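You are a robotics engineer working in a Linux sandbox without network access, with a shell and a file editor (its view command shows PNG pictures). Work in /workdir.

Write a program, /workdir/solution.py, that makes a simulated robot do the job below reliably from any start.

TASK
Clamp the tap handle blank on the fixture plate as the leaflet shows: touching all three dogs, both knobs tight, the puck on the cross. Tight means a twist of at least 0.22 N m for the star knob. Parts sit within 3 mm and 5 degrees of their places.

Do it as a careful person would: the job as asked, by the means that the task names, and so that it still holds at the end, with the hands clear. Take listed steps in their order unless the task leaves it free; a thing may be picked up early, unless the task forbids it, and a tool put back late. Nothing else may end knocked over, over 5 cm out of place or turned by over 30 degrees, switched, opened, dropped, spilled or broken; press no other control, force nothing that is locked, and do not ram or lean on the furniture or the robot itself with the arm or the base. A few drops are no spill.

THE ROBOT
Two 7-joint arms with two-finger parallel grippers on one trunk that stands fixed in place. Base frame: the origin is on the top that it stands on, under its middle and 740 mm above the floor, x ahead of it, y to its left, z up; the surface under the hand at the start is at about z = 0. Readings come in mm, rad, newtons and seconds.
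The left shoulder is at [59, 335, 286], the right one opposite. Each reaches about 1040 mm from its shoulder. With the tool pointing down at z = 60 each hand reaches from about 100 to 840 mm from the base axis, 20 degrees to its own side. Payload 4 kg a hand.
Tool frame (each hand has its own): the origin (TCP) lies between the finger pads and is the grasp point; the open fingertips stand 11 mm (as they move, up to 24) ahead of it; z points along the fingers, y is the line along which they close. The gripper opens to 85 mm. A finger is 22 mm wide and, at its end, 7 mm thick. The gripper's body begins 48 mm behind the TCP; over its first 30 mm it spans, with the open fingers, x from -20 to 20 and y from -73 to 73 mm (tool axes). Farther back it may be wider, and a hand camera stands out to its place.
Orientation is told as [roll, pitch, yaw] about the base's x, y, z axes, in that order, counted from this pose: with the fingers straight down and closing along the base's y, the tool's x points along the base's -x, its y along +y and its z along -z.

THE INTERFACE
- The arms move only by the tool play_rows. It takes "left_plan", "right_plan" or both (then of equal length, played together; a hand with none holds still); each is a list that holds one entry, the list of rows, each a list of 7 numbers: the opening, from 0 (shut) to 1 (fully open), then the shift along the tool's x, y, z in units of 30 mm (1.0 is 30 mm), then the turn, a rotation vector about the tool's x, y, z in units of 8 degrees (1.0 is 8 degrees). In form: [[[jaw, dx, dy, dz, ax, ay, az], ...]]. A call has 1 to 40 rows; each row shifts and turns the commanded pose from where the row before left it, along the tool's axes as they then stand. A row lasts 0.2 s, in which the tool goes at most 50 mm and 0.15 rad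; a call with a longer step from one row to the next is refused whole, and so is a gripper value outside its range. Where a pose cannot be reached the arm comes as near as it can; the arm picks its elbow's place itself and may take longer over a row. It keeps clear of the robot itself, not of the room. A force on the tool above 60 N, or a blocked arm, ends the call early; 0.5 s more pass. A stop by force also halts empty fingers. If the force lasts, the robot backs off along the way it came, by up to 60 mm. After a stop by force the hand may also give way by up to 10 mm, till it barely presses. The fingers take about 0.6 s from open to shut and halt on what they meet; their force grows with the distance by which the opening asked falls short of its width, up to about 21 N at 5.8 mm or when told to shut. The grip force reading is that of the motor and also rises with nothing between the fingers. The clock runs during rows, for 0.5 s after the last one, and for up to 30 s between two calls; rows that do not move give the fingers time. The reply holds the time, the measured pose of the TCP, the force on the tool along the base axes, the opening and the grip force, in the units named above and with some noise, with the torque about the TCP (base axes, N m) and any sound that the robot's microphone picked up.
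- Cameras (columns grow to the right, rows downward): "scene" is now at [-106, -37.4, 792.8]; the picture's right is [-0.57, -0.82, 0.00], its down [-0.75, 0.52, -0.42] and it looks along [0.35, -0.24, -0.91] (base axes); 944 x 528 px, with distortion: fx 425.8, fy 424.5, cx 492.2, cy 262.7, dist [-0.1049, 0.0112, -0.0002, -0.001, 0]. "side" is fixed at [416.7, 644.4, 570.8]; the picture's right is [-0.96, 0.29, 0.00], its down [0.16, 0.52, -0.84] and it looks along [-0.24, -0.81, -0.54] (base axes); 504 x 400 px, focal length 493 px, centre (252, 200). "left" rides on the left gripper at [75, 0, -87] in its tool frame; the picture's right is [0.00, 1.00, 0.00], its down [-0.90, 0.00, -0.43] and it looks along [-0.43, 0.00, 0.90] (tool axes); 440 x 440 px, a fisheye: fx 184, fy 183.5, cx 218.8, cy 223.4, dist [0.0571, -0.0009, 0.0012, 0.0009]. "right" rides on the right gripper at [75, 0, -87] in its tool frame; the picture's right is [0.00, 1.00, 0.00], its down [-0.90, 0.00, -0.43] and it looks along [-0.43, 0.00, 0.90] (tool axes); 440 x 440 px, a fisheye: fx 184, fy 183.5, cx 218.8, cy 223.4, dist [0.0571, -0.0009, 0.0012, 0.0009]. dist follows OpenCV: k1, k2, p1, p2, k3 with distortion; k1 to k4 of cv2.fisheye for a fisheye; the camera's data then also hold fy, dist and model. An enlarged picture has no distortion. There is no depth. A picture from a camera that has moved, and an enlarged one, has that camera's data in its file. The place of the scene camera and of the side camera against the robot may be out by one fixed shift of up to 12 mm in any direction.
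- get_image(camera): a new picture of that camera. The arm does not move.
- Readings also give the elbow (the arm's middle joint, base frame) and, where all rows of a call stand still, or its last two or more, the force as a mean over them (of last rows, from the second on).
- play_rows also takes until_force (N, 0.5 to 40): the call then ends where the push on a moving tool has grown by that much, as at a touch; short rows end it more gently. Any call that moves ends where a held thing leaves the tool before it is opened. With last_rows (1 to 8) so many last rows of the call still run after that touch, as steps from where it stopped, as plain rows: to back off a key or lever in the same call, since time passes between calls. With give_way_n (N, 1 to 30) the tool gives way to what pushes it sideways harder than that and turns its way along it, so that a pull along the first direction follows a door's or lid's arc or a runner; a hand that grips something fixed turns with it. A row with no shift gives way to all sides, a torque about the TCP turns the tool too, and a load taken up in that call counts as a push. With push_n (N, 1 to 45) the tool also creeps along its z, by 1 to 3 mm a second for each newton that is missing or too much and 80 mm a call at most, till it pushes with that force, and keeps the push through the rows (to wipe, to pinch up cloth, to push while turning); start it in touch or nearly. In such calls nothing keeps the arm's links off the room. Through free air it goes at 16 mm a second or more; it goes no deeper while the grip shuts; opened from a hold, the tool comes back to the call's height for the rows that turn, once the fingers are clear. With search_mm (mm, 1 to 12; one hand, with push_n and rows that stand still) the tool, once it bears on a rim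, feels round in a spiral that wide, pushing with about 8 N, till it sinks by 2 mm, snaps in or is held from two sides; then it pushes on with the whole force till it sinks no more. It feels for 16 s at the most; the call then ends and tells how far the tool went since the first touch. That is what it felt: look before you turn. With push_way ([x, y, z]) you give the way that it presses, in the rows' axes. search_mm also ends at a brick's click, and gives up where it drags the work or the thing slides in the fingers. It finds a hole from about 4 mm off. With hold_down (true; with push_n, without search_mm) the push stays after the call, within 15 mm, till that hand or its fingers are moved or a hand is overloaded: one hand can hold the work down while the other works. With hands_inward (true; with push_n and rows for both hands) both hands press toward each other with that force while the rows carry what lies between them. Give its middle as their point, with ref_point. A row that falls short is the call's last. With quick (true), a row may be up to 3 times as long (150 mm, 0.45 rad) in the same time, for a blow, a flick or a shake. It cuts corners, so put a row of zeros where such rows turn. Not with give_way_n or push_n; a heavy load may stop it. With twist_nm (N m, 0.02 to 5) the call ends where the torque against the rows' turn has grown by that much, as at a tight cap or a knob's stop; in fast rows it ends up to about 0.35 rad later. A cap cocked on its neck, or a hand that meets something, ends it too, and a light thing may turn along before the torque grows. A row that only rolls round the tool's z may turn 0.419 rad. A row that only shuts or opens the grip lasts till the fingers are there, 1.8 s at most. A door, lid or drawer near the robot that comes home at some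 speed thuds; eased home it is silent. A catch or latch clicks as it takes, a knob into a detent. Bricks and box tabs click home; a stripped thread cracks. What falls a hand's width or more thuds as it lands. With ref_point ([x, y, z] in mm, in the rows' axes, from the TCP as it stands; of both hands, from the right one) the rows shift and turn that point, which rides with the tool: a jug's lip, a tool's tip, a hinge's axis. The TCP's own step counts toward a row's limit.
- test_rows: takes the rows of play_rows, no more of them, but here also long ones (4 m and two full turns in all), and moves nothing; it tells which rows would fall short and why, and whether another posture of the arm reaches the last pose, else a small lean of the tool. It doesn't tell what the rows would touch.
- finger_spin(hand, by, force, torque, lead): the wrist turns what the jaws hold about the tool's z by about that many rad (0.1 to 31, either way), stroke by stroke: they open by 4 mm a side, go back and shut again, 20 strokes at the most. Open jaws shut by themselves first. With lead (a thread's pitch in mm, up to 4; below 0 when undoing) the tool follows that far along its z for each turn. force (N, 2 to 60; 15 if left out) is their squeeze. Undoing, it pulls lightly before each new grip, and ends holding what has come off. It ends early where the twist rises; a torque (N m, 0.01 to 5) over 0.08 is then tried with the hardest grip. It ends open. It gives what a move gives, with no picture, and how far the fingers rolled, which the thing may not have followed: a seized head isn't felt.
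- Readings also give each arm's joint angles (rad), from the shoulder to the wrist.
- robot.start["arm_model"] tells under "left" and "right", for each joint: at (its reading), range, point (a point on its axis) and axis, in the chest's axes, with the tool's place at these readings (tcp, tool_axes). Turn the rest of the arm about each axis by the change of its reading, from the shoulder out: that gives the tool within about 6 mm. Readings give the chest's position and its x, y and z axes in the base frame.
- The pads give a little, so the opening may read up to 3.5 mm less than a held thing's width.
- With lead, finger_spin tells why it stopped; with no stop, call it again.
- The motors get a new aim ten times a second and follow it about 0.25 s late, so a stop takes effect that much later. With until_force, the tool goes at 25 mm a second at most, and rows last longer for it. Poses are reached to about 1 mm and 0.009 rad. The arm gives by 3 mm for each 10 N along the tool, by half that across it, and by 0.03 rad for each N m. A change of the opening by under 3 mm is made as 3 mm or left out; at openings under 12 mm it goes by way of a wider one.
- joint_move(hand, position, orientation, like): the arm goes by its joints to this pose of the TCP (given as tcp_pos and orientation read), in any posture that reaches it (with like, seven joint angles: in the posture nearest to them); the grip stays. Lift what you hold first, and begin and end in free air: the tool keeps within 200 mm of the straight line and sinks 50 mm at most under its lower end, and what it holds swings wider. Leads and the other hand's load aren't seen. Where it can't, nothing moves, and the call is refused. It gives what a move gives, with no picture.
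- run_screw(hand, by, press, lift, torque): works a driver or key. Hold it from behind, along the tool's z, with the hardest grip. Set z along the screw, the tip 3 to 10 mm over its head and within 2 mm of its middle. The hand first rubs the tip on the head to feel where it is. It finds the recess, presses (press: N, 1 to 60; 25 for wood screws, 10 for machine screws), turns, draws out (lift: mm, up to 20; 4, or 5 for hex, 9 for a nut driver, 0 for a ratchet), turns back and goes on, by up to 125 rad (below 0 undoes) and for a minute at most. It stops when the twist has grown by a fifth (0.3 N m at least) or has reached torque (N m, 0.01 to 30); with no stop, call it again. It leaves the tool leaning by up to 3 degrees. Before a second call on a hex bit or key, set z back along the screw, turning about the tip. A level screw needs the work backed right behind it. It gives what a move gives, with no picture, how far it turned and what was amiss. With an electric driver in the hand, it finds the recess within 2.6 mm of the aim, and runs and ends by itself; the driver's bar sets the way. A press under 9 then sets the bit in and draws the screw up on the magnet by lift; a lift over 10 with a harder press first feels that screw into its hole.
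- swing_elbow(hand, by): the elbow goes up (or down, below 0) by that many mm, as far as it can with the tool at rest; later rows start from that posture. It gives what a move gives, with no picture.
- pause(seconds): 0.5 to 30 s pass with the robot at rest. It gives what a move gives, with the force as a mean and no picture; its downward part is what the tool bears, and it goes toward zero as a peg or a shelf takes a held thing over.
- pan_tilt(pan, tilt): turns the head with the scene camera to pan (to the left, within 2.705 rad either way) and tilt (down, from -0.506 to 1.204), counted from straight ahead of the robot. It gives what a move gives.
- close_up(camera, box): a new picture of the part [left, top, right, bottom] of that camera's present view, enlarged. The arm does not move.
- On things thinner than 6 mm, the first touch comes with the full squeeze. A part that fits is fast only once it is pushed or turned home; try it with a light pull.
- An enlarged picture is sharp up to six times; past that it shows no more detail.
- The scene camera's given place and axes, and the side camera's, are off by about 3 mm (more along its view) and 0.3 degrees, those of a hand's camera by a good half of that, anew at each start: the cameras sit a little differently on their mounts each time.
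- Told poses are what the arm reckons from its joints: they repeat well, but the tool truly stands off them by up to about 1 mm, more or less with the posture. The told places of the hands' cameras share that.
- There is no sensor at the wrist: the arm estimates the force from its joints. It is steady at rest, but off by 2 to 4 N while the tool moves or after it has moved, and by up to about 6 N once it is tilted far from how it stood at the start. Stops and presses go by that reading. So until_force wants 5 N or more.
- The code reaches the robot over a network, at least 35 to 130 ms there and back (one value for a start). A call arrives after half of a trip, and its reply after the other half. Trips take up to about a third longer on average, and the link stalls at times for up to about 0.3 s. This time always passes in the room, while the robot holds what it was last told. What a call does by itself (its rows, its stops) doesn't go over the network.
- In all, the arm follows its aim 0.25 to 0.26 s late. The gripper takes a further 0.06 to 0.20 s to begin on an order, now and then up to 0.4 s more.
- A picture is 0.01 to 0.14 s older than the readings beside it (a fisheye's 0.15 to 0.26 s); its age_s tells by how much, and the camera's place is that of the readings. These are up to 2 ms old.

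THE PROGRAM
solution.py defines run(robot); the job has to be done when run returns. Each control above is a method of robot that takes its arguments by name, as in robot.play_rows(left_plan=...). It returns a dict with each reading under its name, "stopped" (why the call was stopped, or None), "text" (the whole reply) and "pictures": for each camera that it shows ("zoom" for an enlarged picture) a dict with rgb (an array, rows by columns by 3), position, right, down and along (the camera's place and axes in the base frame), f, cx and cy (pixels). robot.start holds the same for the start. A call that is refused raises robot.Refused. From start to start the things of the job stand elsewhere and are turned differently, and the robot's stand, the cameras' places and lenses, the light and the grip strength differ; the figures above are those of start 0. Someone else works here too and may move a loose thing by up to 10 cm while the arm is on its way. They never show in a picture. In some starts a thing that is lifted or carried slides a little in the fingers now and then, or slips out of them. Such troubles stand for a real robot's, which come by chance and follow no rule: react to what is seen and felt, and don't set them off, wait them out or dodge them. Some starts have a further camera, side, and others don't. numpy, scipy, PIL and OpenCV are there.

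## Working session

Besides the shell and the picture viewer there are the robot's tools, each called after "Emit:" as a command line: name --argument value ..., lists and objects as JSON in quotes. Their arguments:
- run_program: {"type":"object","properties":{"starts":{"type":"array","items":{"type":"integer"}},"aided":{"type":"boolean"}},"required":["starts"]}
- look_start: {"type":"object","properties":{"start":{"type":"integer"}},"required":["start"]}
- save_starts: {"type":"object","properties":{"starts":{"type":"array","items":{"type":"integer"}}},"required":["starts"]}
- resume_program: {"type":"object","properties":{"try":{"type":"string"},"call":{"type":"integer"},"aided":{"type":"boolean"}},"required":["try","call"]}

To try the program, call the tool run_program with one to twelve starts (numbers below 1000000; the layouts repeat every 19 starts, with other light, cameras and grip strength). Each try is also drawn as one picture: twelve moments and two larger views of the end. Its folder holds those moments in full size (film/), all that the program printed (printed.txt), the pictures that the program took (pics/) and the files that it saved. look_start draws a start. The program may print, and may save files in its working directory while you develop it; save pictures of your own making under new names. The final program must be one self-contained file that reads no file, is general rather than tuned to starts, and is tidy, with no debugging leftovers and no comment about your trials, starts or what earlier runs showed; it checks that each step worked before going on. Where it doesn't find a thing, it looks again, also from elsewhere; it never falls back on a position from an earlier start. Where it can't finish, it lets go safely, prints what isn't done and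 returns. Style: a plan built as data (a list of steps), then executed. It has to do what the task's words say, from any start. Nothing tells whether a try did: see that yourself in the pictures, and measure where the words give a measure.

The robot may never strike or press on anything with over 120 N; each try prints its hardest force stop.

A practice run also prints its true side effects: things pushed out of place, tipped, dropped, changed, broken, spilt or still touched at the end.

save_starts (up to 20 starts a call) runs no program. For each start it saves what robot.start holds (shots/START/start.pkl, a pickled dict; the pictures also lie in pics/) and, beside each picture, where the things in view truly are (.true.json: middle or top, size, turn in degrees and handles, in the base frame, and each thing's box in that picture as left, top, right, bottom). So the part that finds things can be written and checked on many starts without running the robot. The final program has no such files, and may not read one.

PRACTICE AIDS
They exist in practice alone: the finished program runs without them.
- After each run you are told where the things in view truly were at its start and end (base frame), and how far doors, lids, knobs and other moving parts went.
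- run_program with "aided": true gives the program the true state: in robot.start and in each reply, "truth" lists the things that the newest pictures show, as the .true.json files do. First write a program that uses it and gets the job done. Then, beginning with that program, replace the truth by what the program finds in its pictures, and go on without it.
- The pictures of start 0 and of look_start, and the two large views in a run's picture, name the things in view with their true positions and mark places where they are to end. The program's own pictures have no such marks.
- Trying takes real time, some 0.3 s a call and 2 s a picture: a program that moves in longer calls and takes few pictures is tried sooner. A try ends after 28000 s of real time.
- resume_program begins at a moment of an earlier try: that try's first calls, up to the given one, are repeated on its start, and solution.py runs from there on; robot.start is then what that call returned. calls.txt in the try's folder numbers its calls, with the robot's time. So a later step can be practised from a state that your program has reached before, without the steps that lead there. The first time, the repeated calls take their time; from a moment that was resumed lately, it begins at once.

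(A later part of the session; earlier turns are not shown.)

```bash
cd /workdir && cat src/p5_vision.py src/p7_cell.py
```

```text
# ---------------------------------------------------------------- finding things by their edges

COLOURS = {  # how well a pixel's log(red/green) and log(green/blue) fit a material, from 0 to 1
    'brass': lambda rg, gb: (gb - 0.45) / 0.2,
    'grey': lambda rg, gb: (0.33 - np.abs(rg + gb)) / 0.12,
    'blue': lambda rg, gb: (-rg - gb - 0.2) / 0.2,
    'red': lambda rg, gb: (rg - 0.4) / 0.2,
    'plywood': lambda rg, gb: (rg + gb - 0.15) / 0.15,
    'fibreboard': lambda rg, gb: np.minimum(gb - rg - 0.01, gb - 0.1) / 0.06,
    'walnut': lambda rg, gb: np.minimum(rg - gb + 0.09, rg - 0.13) / 0.06,
}
DIRECTIONS = 12


class View:
    """An enlarged picture, reduced to its sharp edges and its colours."""

    def __init__(self, camera, picture):
        self.camera, self.told = camera, picture_pose(picture)
        self.focal, self.middle = picture['f'], np.array([picture['cx'], picture['cy']])
        self.rgb = picture['rgb']
        self.size = np.array(self.rgb.shape[1::-1])
        self.hidden = np.zeros(self.rgb.shape[:2], np.uint8)
        smooth = cv2.GaussianBlur(self.rgb.astype(np.float32), (0, 0), 0.8)
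        light = cv2.GaussianBlur(smooth, (0, 0), 3) + 15
        across, down = cv2.Sobel(smooth, -1, 1, 0) / light, cv2.Sobel(smooth, -1, 0, 1) / light
        xx, xy, yy = (cv2.transform(a * b, np.ones((1, 3))) for a, b in ((across, across), (across, down), (down, down)))
        self.normal = 0.5 * np.arctan2(2 * xy, xx - yy)
        slope = np.sqrt(xx + yy)
        rows, columns = np.indices(slope.shape, np.float32)
        cos, sin = np.cos(self.normal), np.sin(self.normal)
        far_back, back, ahead, far_ahead = (
            cv2.remap(slope, columns + step * cos, rows + step * sin, cv2.INTER_LINEAR, borderMode=cv2.BORDER_REPLICATE)
            for step in (-3, -1, 1, 3))
        self.offset = (ahead - back) / np.maximum(2 * (2 * slope - ahead - back), 1e-6)
        noise = np.percentile(slope[::3, ::3], 30)
        crest = np.maximum(slope - (far_back + far_ahead) / 2 - 0.7 * noise, 0) * (np.abs(self.offset) < 0.7)
        self.strength = crest / (crest + 1.5 * noise + 0.01)

    @property
    def pose(self):
        return self.told @ self.camera.correction

    @property
    def eye(self):
        return origin(self.pose)

    def project(self, points):
        local = carry(inverse(self.pose), points)
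        return self.middle + self.focal * local[..., :2] / np.maximum(local[..., 2:], 1)

    def rays(self, pixels):
        return np.c_[(pixels - self.middle) / self.focal, np.ones(len(pixels))] @ self.pose[:3, :3].T

    def onto_level(self, rays, height):
        return self.eye[:2] + rays[:, :2] * (height - self.eye[2]) / np.minimum(rays[:, 2:], -0.05)

    def cover(self, balls):
        """Marks what the balls (base frame) hide."""
        depth = carry(inverse(self.pose), balls[:, :3])[:, 2]
        for pixel, radius, z in zip(self.project(balls[:, :3]), balls[:, 3], depth):
            if z > radius + 10:
                cv2.circle(self.hidden, tuple(map(int, pixel)), int(self.focal * (radius + 1) / z), 1, -1)

    def cover_things(self, things):
        for thing in things:
            for solid in SOLIDS[thing.kind]:
                corners = carry(thing.pose, np.vstack(rims_of(solid)))
                corners = corners[carry(inverse(self.pose), corners)[:, 2] > 60]
                if len(corners):
                    cv2.fillConvexPoly(self.hidden, cv2.convexHull(self.project(corners).astype(np.int32)), 1)

    def without(self, things):
        """The same view with the edges of these things taken out."""
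        view = copy.copy(self)
        view.strength = self.strength.copy()
        for thing in things:
            points = outline(thing.kind, thing.pose, self.eye, 1.5)[0]
            radius = int(1.5 + self.focal / norm(thing.centre - self.eye))
            for pixel in self.project(points[self.shows(points)]).astype(int).tolist():
                cv2.circle(view.strength, pixel, radius, 0, -1)
        return view

    def footprint(self):
        """The corners of the part of the table that the view takes in."""
        places = self.onto_level(self.rays(self.size * np.array([[0, 0], [0, 1], [1, 0], [1, 1]])), 20)
        return np.clip([places.min(0), places.max(0)], [-50, -830], [640, 830])

    def index(self, pixels):
        column, row = np.moveaxis(np.clip(np.rint(pixels), 0, self.size - 1).astype(int), -1, 0)
        return row, column

    def shows(self, points):
        pixels = self.project(points)
        return ((pixels > 2) & (pixels < self.size - 3)).all(-1) & (self.hidden[self.index(pixels)] == 0)

    def colour_fit(self, colour, points):
        logs = np.log(self.rgb[self.index(self.project(points))] + 8.0) - self.camera.cast
        return np.clip(COLOURS[colour](logs[..., 0] - logs[..., 1], logs[..., 1] - logs[..., 2]), 0, 1)

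    def edge_maps(self, corner, shape, cell, height):
        """The edges as seen on a level grid, one map for each direction, each edge spread by a cell."""
        rows, columns = np.nonzero((self.strength > 0.15) & (self.hidden == 0))
        pixels, normal = np.c_[columns, rows], self.normal[rows, columns]
        places = self.onto_level(self.rays(pixels), height)
        cells = np.rint((places - corner) / cell).astype(int)
        inside = ((cells >= 0) & (cells < shape)).all(1)
        along = self.onto_level(self.rays((pixels + np.c_[-np.sin(normal), np.cos(normal)])[inside]), height)
        maps = np.zeros((DIRECTIONS, *shape), np.float32)
        np.maximum.at(maps, (direction_of(along - places[inside]), *cells[inside].T), self.strength[rows, columns][inside])
        maps = np.maximum(maps, 0.8 * np.maximum(np.roll(maps, 1, 0), np.roll(maps, -1, 0)))
        maps = np.array([0.3 * layer + 0.7 * cv2.dilate(layer, np.ones((3, 3))) for layer in maps])
        return maps - 0.6 * maps.mean(0)

    def match(self, points, tangents, reach):
        """For model edges: their normals, how far along these the picture's edges lie, and how good these are."""
        sight = points - self.eye
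        normals = unit(np.cross(sight, tangents))
        pixels = self.project(points)
        along = unit(self.project(points + 0.1 * tangents) - pixels)
        across = along[:, ::-1] * [1, -1]
        per_mm = ((self.project(points + 0.1 * normals) - pixels) * across).sum(1)[:, None] / 0.1
        steps = np.linspace(-2, 2, int(np.clip(5 * reach * np.median(np.abs(per_mm)), 7, 61)) | 1) * reach
        index = self.index(pixels[:, None] + (steps * per_mm)[..., None] * across[:, None])
        normal = np.stack([np.cos(self.normal[index]), np.sin(self.normal[index])], -1)
        found = np.stack(index[::-1], -1) + np.clip(self.offset[index], -1, 1)[..., None] * normal
        gaps = ((found - pixels[:, None]) * across[:, None]).sum(-1) / per_mm
        quality = self.strength[index] * (normal * across[:, None]).sum(-1) ** 12 * np.exp(-0.5 * (gaps / reach) ** 2)
        best = np.arange(len(points)), quality.argmax(1)
        return normals, gaps[best], quality[best]


def direction_of(vectors):
    return np.rint(np.arctan2(vectors[:, 1], vectors[:, 0]) / np.pi * DIRECTIONS).astype(int) % DIRECTIONS


def outline(kind, pose, eye, spacing):
    """Evenly spread points on the edges of a thing that show from the eye, and the edges' directions there."""
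    eye = carry(inverse(pose), eye[None])[0]
    starts, ends = [], []
    for solid in SOLIDS[kind]:
        upper, lower = rims_of(solid)
        sides = np.diff(lower, axis=0)
        facing = (eye[0] - lower[:-1, 0]) * sides[:, 1] > (eye[1] - lower[:-1, 1]) * sides[:, 0]
        corners = (facing != np.roll(facing, 1)) | (facing & (not solid.round))
        for a, b, shown in ((upper, upper[1:], facing | (eye[2] > solid.high)),
                            (lower, lower[1:], facing | (eye[2] < solid.low)), (upper, lower[:-1], corners)):
            starts.append(a[:-1][shown])
            ends.append(b[shown])
    for line in MARKS.get(kind, ()):
        if eye[2] > line[0, 2]:
            starts.append(line[:-1])
            ends.append(line[1:])
    starts, edges = np.vstack(starts), np.vstack(ends) - np.vstack(starts)
    lengths = norm(np.cross(edges, unit(eye - starts))) + 1e-6
    total = np.cumsum(lengths)
    marks = np.arange(spacing / 2, total[-1], spacing)
    which = np.searchsorted(total, marks)
    points = starts[which] + edges[which] * (1 - (total[which] - marks) / lengths[which])[:, None]
    sight = sight_lines(points, eye)
    shown = np.min([solid_distance(solid, sight).min(1) for solid in SOLIDS[kind]], 0) > -0.3
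    return carry(pose, points[shown]), unit(edges[which][shown]) @ pose[:3, :3].T


def sight_lines(points, eye):
    return points[:, None] + unit(eye - points)[:, None] * np.array([1.5, 3, 6, 10, 15, 21, 28, 36, 46, 58])[:, None]


@functools.cache
def skin_of(kind):
    """A kind's colour, and points just inside the solids that have it."""
    solids = [solid for solid in SOLIDS[kind] if solid.colour]
    points = []
    for solid in solids:
        rim = np.vstack([rim[:-1:max(1, len(rim) // 6)] for rim in rims_of(solid)])
        inward = [solid.x, solid.y, (solid.low + solid.high) / 2] - rim
        points.append(rim + 0.05 * inward + 1.5 * unit(inward))
    return (solids[0].colour, np.vstack(points)) if solids else (None, None)


def search(kind, views, rests, low, high, heights, cell, count):
    """The likeliest poses of a kind with its middle between the places low and high and at one of the heights."""
    height, middle = np.mean(heights), Thing(kind, np.eye(4)).centre
    border = int((EXTENT[kind] * (2 if kind == 'leaflet' else 1) + np.ptp(heights)) / cell) + 4
    inner = np.ceil((high - low) / cell).astype(int) + 1
    corner, shape = low - border * cell, inner + 2 * border
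    colour, skin = skin_of(kind)
    level = np.stack([*grid(*(corner[i] + cell * np.arange(shape[i]) for i in range(2))), np.full(shape.prod(), height)], -1)
    layers = [[*view.edge_maps(corner, shape, cell, height),
               (view.colour_fit(colour, level) - 1).reshape(shape).astype(np.float32) if colour else None]
              for view in views]
    centre = np.r_[(low + high) / 2, height]
    slack = int(np.ptp(heights) / 2 / cell) + 1
    found = []
    for rest in rests:
        pose = shift(*centre) @ rest @ shift(*-middle)
        totals = np.zeros((len(heights), *inner), np.float32)
        for view, maps in zip(views, layers):
            points, tangents = outline(kind, pose, view.eye, max(2.5 * cell, EXTENT[kind] / 12))
            places = view.onto_level(points - view.eye, height)
            directions = direction_of(view.onto_level(points + 0.1 * tangents - view.eye, height) - places)
            parts = [(places, directions, 1 / (len(places) + 6))]
            if colour:
                parts.append((view.onto_level(carry(pose, skin) - view.eye, height), [DIRECTIONS] * len(skin), 0.4 / len(skin)))
            score = 0
            for places, channels, weight in parts:
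                cells = np.clip(np.rint((places - centre[:2]) / cell).astype(int) + border - slack, 0, 2 * (border - slack))
                total = np.zeros(inner + 2 * slack, np.float32)
                for channel, (i, j) in zip(channels, cells.tolist()):
                    total += maps[channel][i:i + len(total), j:j + total.shape[1]]
                score = score + weight * total
            slant = (centre - view.eye)[:2] / (view.eye[2] - height)
            for total, z in zip(totals, heights):
                i, j = np.clip(np.rint(slant * (z - height) / cell).astype(int) + slack, 0, 2 * slack)
                total += score[i:i + inner[0], j:j + inner[1]]
        best = totals.max(0)
        for _ in range(min(count, 4)):
            i, j = np.unravel_index(best.argmax(), best.shape)
            place = np.r_[low + cell * np.array([i, j]), heights[totals[:, i, j].argmax()]]
            found.append((best[i, j] / len(views), shift(*(place - centre)) @ pose))
            near = int(12 / cell)
            best[max(0, i - near):i + near, max(0, j - near):j + near] = -9
    return sorted(found, key=lambda item: -item[0])


def evidence(thing, view, world, reach):
    """The thing's edges that the view can show, matched with the picture's; and the share of all edges that they are."""
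    points, tangents = outline(thing.kind, thing.pose, view.eye, np.clip(EXTENT[thing.kind] / 35, 1, 4))
    shown = view.shows(points)
    if world:
        shown &= world.distance_to_things(sight_lines(points, view.eye), ignore=[thing]).min(1) > -1
    if not shown.any():
        return points[:0], points[:0], points[:0, 0], points[:0, 0], 0.0
    return points[shown], *view.match(points[shown], tangents[shown], reach), shown.mean()


def support(thing, views, world=None):
    """How well the views bear a thing's pose out (0 to 1), and the share of its edges that they can show."""
    matches = [evidence(thing, view, world, 0.25 + 0.7 * norm(thing.centre - view.eye) / view.focal) for view in views]
    quality = np.concatenate([match[3] for match in matches])
    score = quality.sum() / (len(quality) + 10)
    colour, skin = skin_of(thing.kind)
    if colour:
        points = carry(thing.pose, skin)
        fits = np.concatenate([view.colour_fit(colour, points)[view.shows(points)] for view in views])
        score *= min(1, 0.3 + 1.4 * fits.mean()) if len(fits) else 1
    return score, max(match[4] for match in matches)


ANY_WAY = np.eye(6)
LEVEL = np.eye(6)[[0, 1, 2, 5]]
SLIDING = np.eye(6)[[0, 1, 5]]


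def fit(thing, views, freedom, world=None, reaches=(2.0, 1.4, 1.0, 0.7, 0.5, 0.4)):
    """Moves a thing within its freedom (rows of shifts and turns) until its edges lie on those of the views."""
    for reach in reaches:
        points, normals, gaps, quality = (np.concatenate(parts) for parts in
                                          zip(*(evidence(thing, view, world, reach)[:4] for view in views)))
        jacobian = np.c_[normals, np.cross(points - thing.centre, normals) / 20] @ freedom.T
        step = robust_step(jacobian, gaps, quality, reach, 0.15 * np.eye(len(freedom))) @ freedom
        thing.pose = shift(*step[:3]) @ thing.pose
        thing.turn_by(step[3:] / 20)
    return thing


def robust_step(jacobian, gaps, quality, reach, damping, pull=0.0):
    weights = quality
    for _ in range(3):
        step = np.linalg.solve(jacobian.T * weights @ jacobian + damping, jacobian.T * weights @ gaps + pull)
        weights = quality / (1 + ((gaps - jacobian @ step) / (0.5 * reach)) ** 2)
    return step


def calibrate(plate, views, world=None):
    """Finds the plate's place together with how the cameras of the views sit on their mounts."""
    cameras = list(dict.fromkeys(view.camera for view in views))
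    prior = np.concatenate([[0, 0, 0]] + [camera.stiffness for camera in cameras])
    for reach in (5, 4, 3, 2, 1.4, 1.0, 0.7, 0.5, 0.4):
        jacobians, gaps, weights = [], [], []
        for view in views:
            points, normals, gap, quality, _ = evidence(plate, view, world, reach)
            jacobian = np.zeros((len(points), len(prior)))
            jacobian[:, :3] = np.c_[normals, np.cross(points - plate.centre, normals)] @ SLIDING.T
            first, axes = 3 + 6 * cameras.index(view.camera), view.pose[:3, :3]
            jacobian[:, first:first + 6] = -np.c_[normals @ axes, np.cross(points - view.eye, normals) @ axes]
            jacobians.append(jacobian)
            gaps.append(gap)
            weights.append(quality)
        state = np.concatenate([[0, 0, 0]] + [np.r_[origin(camera.correction), rotation_between(np.eye(4), camera.correction)]
                                              for camera in cameras])
        step = robust_step(np.vstack(jacobians), np.concatenate(gaps), np.concatenate(weights), reach,
                           np.diag(prior + 1e-3), -prior * state)
        plate.pose = shift(*step[:2]) @ plate.pose @ turn(Z, np.degrees(step[2]))
        for camera, change in zip(cameras, step[3:].reshape(-1, 6)):
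            camera.correction = camera.correction @ frame(spin(change[3:]), change[:3])


@dataclass(frozen=True)
class Sweep:
    """How an overview is searched for a kind."""
    rests: np.ndarray
    height: float  # of the thing's centre
    cell: float
    window: float  # the width searched with one perspective, as a share of the eye's height


SWEEPS = {
    'plate': Sweep(turn(Z, np.arange(0, 360, 3.0)), 9, 3, 1.0),
    'board': Sweep(turn(Z, np.arange(0, 360, 3.0)), 6, 3, 1.0),
    'leaflet': Sweep(turn(Z, np.arange(-20, 21, 2.0)) @ turn(Y, -59.0), 131, 4, 0.16),
    'blank': Sweep(turn(Z, np.arange(0, 180, 2.0)), 32, 3, 0.6),
    'strip': Sweep(turn(Z, np.arange(0, 180, 2.0)), 24, 3, 1.0),
    'bar': Sweep(turn(Z, np.arange(0, 360, 5.0)), 26, 2.5, 0.6),
    'puck': Sweep(attitudes((0, 40, 110), 45), 20, 2, 0.35),
    'dog': Sweep(np.vstack([attitudes((0, 45), 45), attitudes((95,), 20)]), 24, 2, 0.2),
    'knob': Sweep(np.vstack([attitudes((0,), spins=range(0, 60, 15)), attitudes((45,), 45, (0, 30))]), 24, 2, 0.25),
    'post': Sweep(np.vstack([attitudes((0, 45), 45), attitudes((95,), 15)]), 26, 2, 0.18),
}
CLOSE_RESTS = {
    'puck': attitudes((0, 35, 60, 90, 120, 150, 180), 20),
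    'dog': attitudes((0, 25, 48, 70, 90, 105, 180), 15),
    'knob': np.vstack([attitudes((0, 180), spins=range(0, 60, 10)), attitudes((30, 52), 20, (0, 20, 40)),
                       attitudes((90, 135), 20, (30,))]),
    'post': attitudes((0, 25, 48, 70, 90, 102, 180), 15),
}
WIDE_REACHES = (5, 3, 2, 1.4, 1.0, 0.7, 0.5, 0.4)
CONFIRMED = 0.42  # the support from which a thing counts as found


def sightings(kind, views):
    """Rough guesses of where things of a kind are in overviews, the likeliest first."""
    sweep, found = SWEEPS[kind], []
    for view in views:
        low, high = view.footprint()
        counts = np.ceil((high - low) / (sweep.window * view.eye[2])).astype(int)
        for index in np.ndindex(*counts):
            first, last = (low + (high - low) * (np.array(index) + side) / counts for side in (0, 1))
            found += search(kind, [view], sweep.rests, first, last, [sweep.height], sweep.cell, PARTS.get(kind, 1))
    guesses = []
    for score, pose in sorted(found, key=lambda item: -item[0]):
        guess = Thing(kind, pose)
        if score > 0.13 and len(guesses) < 8 \
                and all(norm(guess.centre - other.centre) > EXTENT[kind] / 2 for other in guesses):
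            guesses.append(guess)
    return guesses


def levelled(thing):
    """A copy of a thing that is turned upright."""
    level = copy.copy(thing)
    level.turn_by(np.radians(tilt(thing.pose)) * unit(np.cross(thing.pose[:3, 2], Z)))
    return level


def identify(guess, views, world):
    """The pose that close views from several sides bear out best for a thing near the guess, with its support."""
    kind, place = guess.kind, guess.centre
    if is_round(kind):
        rests, reach, cell, reaches = CLOSE_RESTS[kind], 20, 1.2, WIDE_REACHES[2:]
    else:
        yaws, pitches, rolls = grid(heading(guess.pose) + np.add.outer(range(0, SYMMETRY[kind], 180), range(-6, 7, 2)).ravel(),
                                    (0, -6, 6, -13, 13), (0, -20, 20))
        rests, reach, cell, reaches = turn(Z, yaws) @ turn(Y, pitches) @ turn(X, rolls), 25, 2.0, WIDE_REACHES[1:]
    heights = np.arange(max(4, place[2] - 22), place[2] + 23, 2.0)
    rated = []
    for _, pose in search(kind, views, rests, place[:2] - reach, place[:2] + reach, heights, cell, 1)[:7]:
        thing = fit(Thing(kind, pose), views, ANY_WAY, world, reaches)
        rated.append((support(thing, views, world)[0], thing))
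        if tilt(thing.pose) < (8 if is_round(kind) else 15):
            level = fit(levelled(thing), views, LEVEL, world, reaches)
            rated.append((support(level, views, world)[0] * 1.12, level))
    return max(rated, key=lambda item: item[0])


class Cell:
    def __init__(self, robot):
        self.robot, self.reply = robot, robot.start
        self.world = World()
        self.arms = {side: Arm(self, side, robot.start) for side in ('left', 'right')}
        for side, arm in self.arms.items():
            arm.camera = Camera(self, side, robot.start['pictures'][side], arm)

    def call(self, control, **arguments):
        self.reply = getattr(self.robot, control)(**arguments)

    def body(self, arm, own=True):
        """The parts of the robot that an arm has to keep clear of."""
        parts = [Thing('mast', np.eye(4))]
        for other in self.arms.values():
            if own or other is not arm:
                parts.append(Thing('column', shift(*other.shoulder[:2])))
            if other is not arm:
                parts += other.as_obstacles()
        return parts

    def park(self, arm):
        if apart(arm.pose, arm.rest)[0] > 20:
            arm.travel(arm.rest)

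    def view_from_elsewhere(self, arm, point, half_width, earlier=(), height=180.0, yaw=None):
        """Brings a hand's camera over the point, well away from the earlier views, and takes a picture."""
        yaws = np.r_[heading(arm.pose @ DOWN), np.arange(0, 360, 30.0)] if yaw is None else [yaw]
        slant, azimuth, yaws, lean = grid([0.3, 0.5, 0.7], np.radians(np.arange(0, 360, 30)), yaws, [0, 15, 30, -15])
        eyes = point + height * np.c_[slant * np.cos(azimuth), slant * np.sin(azimuth), np.ones_like(slant)]
        poses = frame(np.eye(3), eyes) @ turn(unit(np.cross(Z, point - arm.shoulder)), lean) @ turn(Z, yaws) @ DOWN
        poses = poses @ shift(*-origin(arm.camera.mount))
        off_axis = angle((poses @ arm.camera.mount)[:, :3, 2], point - eyes)
        cost = np.maximum(arm.effort(poses), apart(poses, arm.pose)[0] / 200)
        cost += 2 * slant ** 2 + np.abs(lean) / 30 + np.where(off_axis < 35, (off_axis / 25) ** 2, np.inf)
        for view in earlier:
            cost[angle(eyes - point, view.eye - point) < 30] = np.inf
        balls = arm.balls()
        for index in np.argsort(cost)[:min(80, np.isfinite(cost).sum())]:
            sight = np.linspace(eyes[index], point, 20)[2:-4]
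            in_the_way = norm(sight[:, None] - carry(poses[index], balls[:, :3])) - balls[:, 3]
            if (in_the_way.min(1) > np.linspace(3, 20, len(sight))).all() and arm.clearance(poses[index], balls) > 20 \
                    and self.world.distance_to_things(sight, self.body(arm), [arm.held]).min() > 0:
                path = arm.route(poses[index])
                if path:
                    arm.go(*path)
                    return arm.camera.look(point, half_width)
        raise Trouble(f'the {arm.side} camera finds no place to look from')
```

```bash
cd /workdir && cat dev/build.sh dev/vt.py dev/t12.py dev/truth.py; cat dev/t2.py
```

```text
#!/bin/bash
cd /workdir; cat src/p[0-9]_*.py > dev/sol.py
import sys,time
from sol import *
import sol
from data import *
from mont import mont
np.set_printoptions(precision=2,suppress=True,linewidth=170)
NAMES={'fixture plate':'plate','brass stop dog':'dog','fiberboard spoil strip':'strip','walnut tap handle blank':'blank','touch-off puck':'puck','heel post':'post','clamp bar':'bar','star knob':'knob','fixture leaflet':'leaflet','pin board':'board'}
ZC=dict(dog=4,post=9,knob=11.5,puck=8,strip=4,blank=12)
def thing_of(t):
    k=NAMES[t['name']]; x,y,z=t['centre']; yaw=t['yaw']
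    if k=='plate': return Thing(k,shift(x,y)@turn(Z,yaw))
    if k in('board','rack'): return Thing(k,shift(x,y)@turn(Z,yaw+90))
    if k=='leaflet': return Thing(k,shift(x,y)@turn(Z,yaw+90)@shift(-92)@turn(Y,-59.))
    if k=='bar': return Thing(k,shift(x,y,z-6)@turn(Z,yaw+90)@shift(4.5))
    return Thing(k,shift(x,y,z-ZC[k])@turn(Z,yaw))
class S:
    def __init__(s,start):
        s.d=load(start); s.cams={}; s.views=[]
        for r in s.d['log']:
            if r['tag']=='raw': continue
            if r['cam'] not in s.cams:
                c=Camera.__new__(Camera); c.correction=np.eye(4); l=np.log(s.d['start']['pictures'][r['cam']]['rgb'].reshape(-1,3)+8.0); c.cast=np.median(l-l[:,1:2],0); c.name=r['cam']
                c.stiffness=0.3/np.repeat([2.0,0.003] if r['cam']!='scene' else [8.0,0.005],3)**2; s.cams[r['cam']]=c
        s.truth=[t for t in s.d['truth'] if t['name'] in NAMES]
    def view(s,r):
        if 'view' not in r:
            v=r['view']=View(s.cams[r['cam']],r['pic'])
            if r['tool'] is not None:
                b=gripper_balls(85); v.cover(np.c_[carry(r['tool'],b[:,:3]),b[:,3]])
        return r['view']
    def tag(s,tag,cam=None): return [s.view(r) for r in s.d['log'] if r['tag']==tag and cam in(None,r['cam'])]
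    def near(s,t): return [s.view(r) for r in s.d['log'] if 'at' in r and norm(r['at'][:2]-t['centre'][:2])<3]
    def true(s,k): return [t for t in s.truth if NAMES[t['name']]==k]
def draw(view,things,scale=1,crop=None,base=None):
    im=cv2.resize(view.rgb if base is None else base,None,fx=scale,fy=scale,interpolation=cv2.INTER_CUBIC)
    for t in things:
        p,_=outline(t.kind,t.pose,view.eye,1.5 if EXTENT[t.kind]<80 else 3)
        for u in (view.project(p)+0.5)*scale-0.5:
            if np.abs(u).max()<1e4: cv2.circle(im,(int(round(u[0]*8)),int(round(u[1]*8))),6,(0,255,0),-1,cv2.LINE_AA,3)
    if crop:
        u=(view.project(things[0].centre[None])[0]+0.5)*scale
        im=cv2.getRectSubPix(im,(crop,crop),(float(u[0]),float(u[1])))
    return im
import pickle
def C(start):
    s=S(start); c=pickle.load(open('/workdir/dev/calib.pkl','rb'))[start]
    for k,v in c['cams'].items(): s.cams[k].correction=v
    s.plate=Thing('plate',c['plate']); return s

class FakeCell:
    def __init__(s,start):
        s.reply=dict(start); s.world=World(); s.arms={k:Arm(s,k,start) for k in('left','right')}
        for k,a in s.arms.items(): s.put(a,a.rest)
    def put(s,a,pose):
        s.reply[a.side+'_joint angles']=a.solve(pose,a.posture(pose)[0]); s.reply[a.side+'_tcp_pos']=origin(pose)
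        s.reply[a.side+'_orientation']=Rotation.from_matrix((pose@DOWN)[:3,:3]).as_euler('xyz')
    body=Cell.body
from vt import *
import sys
rng=np.random.default_rng(1)
for st in STARTS[int(sys.argv[1])::2]:
    s=C(st); wide=s.tag('wide'); tiles=s.tag('tile'); t0=time.time()
    body=FakeCell(s.d['start']).body(None)
    for v in wide+tiles: v.cover_things(body)
    W=World([s.plate]); o=[]
    for k in('board','leaflet'):
        c=[]
        for g in sightings(k,wide)[:3]:
            fit(g,wide,SLIDING,None,(10,7,5,3,2)); vs=wide if k=='leaflet' else tiles
            fit(g,vs,SLIDING,None,WIDE_REACHES); c.append((support(g,vs)[0],g))
        sp,g=max(c,key=lambda x:x[0]); W.add(g); o.append(f"{k} {sp:.2f}")
    for v in wide+tiles: v.cover_things(W.all('leaflet'))
    t1=time.time()
    for k,n in PARTS.items():
        ov=[v.without(W.things) for v in (tiles if is_round(k) else wide)]
        G=sightings(k,ov); T=s.true(k); o.append('| '+k)
        for t in T:
            c=thing_of(t).centre if not t['tilt'] else np.array(t['centre'])
            m=[(i,g) for i,g in enumerate(G) if norm(g.centre[:2]-c[:2])<25]
            if not m: o.append('MISS'); g=thing_of(t); i=0
            else: i,g=m[0]
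            vs=[v.without(W.things) for v in s.near(t)]
            sp,th=identify(g,vs,W)
            e=(carry(th.pose,np.array([[0,0,ZC[k]]]))[0] if k!='bar' else th.centre)-t['centre']
            o.append(f"{sp:.2f}"+(f"#{i}" if i>=n else '')+(f"(e{e})" if norm(e)>2.7 else '')+(f"(T{t['tilt']}:{tilt(th.pose):.0f})" if abs(tilt(th.pose)-t['tilt'])>3.5 else ''))
            if k in('knob','puck'): o.append(f"[p{identify(Thing('post',shift(*g.centre)@shift(z=-16)),vs,W)[0]:.2f}]")
            if sp>CONFIRMED: W.add(th)
    print(st,*o,round(t1-t0,1),round(time.time()-t1,1),flush=True)
import json,glob,pickle
def truth(i):
    out=[]
    for c in ['scene','side','left','right']:
        try: t=json.load(open(f'/workdir/shots/{i}/pics/000_{c}.true.json'))['things']
        except Exception: continue
        for x in t:
            if not any(o['name']==x['name'] and o['centre']==x['centre'] for o in out): out.append(x)
    return out
if __name__=='__main__':
  for i in range(19):
    s=pickle.load(open(f'/workdir/shots/{i}/start.pkl','rb'))
    print('--',i,s['left_tcp_pos'],s['right_tcp_pos'],s['head pan, tilt'],s['pictures']['scene']['position'])
    T=truth(i)
    sh={'fixture plate':'PL','brass stop dog':'dog','fiberboard spoil strip':'strip','walnut tap handle blank':'blank','touch-off puck':'puck','heel post':'post','clamp bar':'bar','star knob':'knob','fixture leaflet':'leaf','pin board':'board'}
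    L=[]
    for x in sorted(T,key=lambda x:x['name']):
        if x['name'] in sh: L.append(f"{sh[x['name']]}({x['centre'][0]:.0f},{x['centre'][1]:.0f},{x['centre'][2]:.0f};{x['yaw']:.0f}"+(f" T{x['tilt']}" if x['tilt'] else '')+")")
    print(' '.join(L))
from vt import *
import pickle
out={}
for st in STARTS:
    s=S(st); T=thing_of(s.true('plate')[0]); o=[]; t0=time.time()
    tiles=s.tag('tile'); P=fit(Thing('plate',T.pose.copy()),tiles,LEVEL,None,(8,6,5,3,2,1.4,1,.7,.5))
    th=Thing('plate',P.pose.copy()); th.pose[2,3]=0
    for cam in('right','left'):
        vs=s.tag('calib',cam)
        c=th.centre[:2]
        th.pose=search('plate',vs,[frame(th.pose[:3,:3],np.zeros(3))],c-20,c+20,[9.0],2.0,1)[0][1]
        calibrate(th,vs)
        c=s.cams[cam].correction
        g=np.concatenate([evidence(th,v,None,0.5)[2] for v in vs])
        o.append(f"{cam} {(origin(th.pose)-origin(T.pose))[:2]} {(heading(th.pose)-heading(T.pose)+180)%360-180:.2f} c {origin(c)} s {support(th,vs)[0]:.2f} {np.median(np.abs(g)):.2f}")
    c=s.cams['scene']; c.correction=inverse(tiles[0].told)@th.pose@inverse(P.pose)@tiles[0].told
    calibrate(th,tiles+vs)
    print(st,*o,round(time.time()-t0,1))
    out[st]=dict(plate=th.pose,cams={k:c.correction for k,c in s.cams.items()})
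pickle.dump(out,open('calib.pkl','wb'))
```

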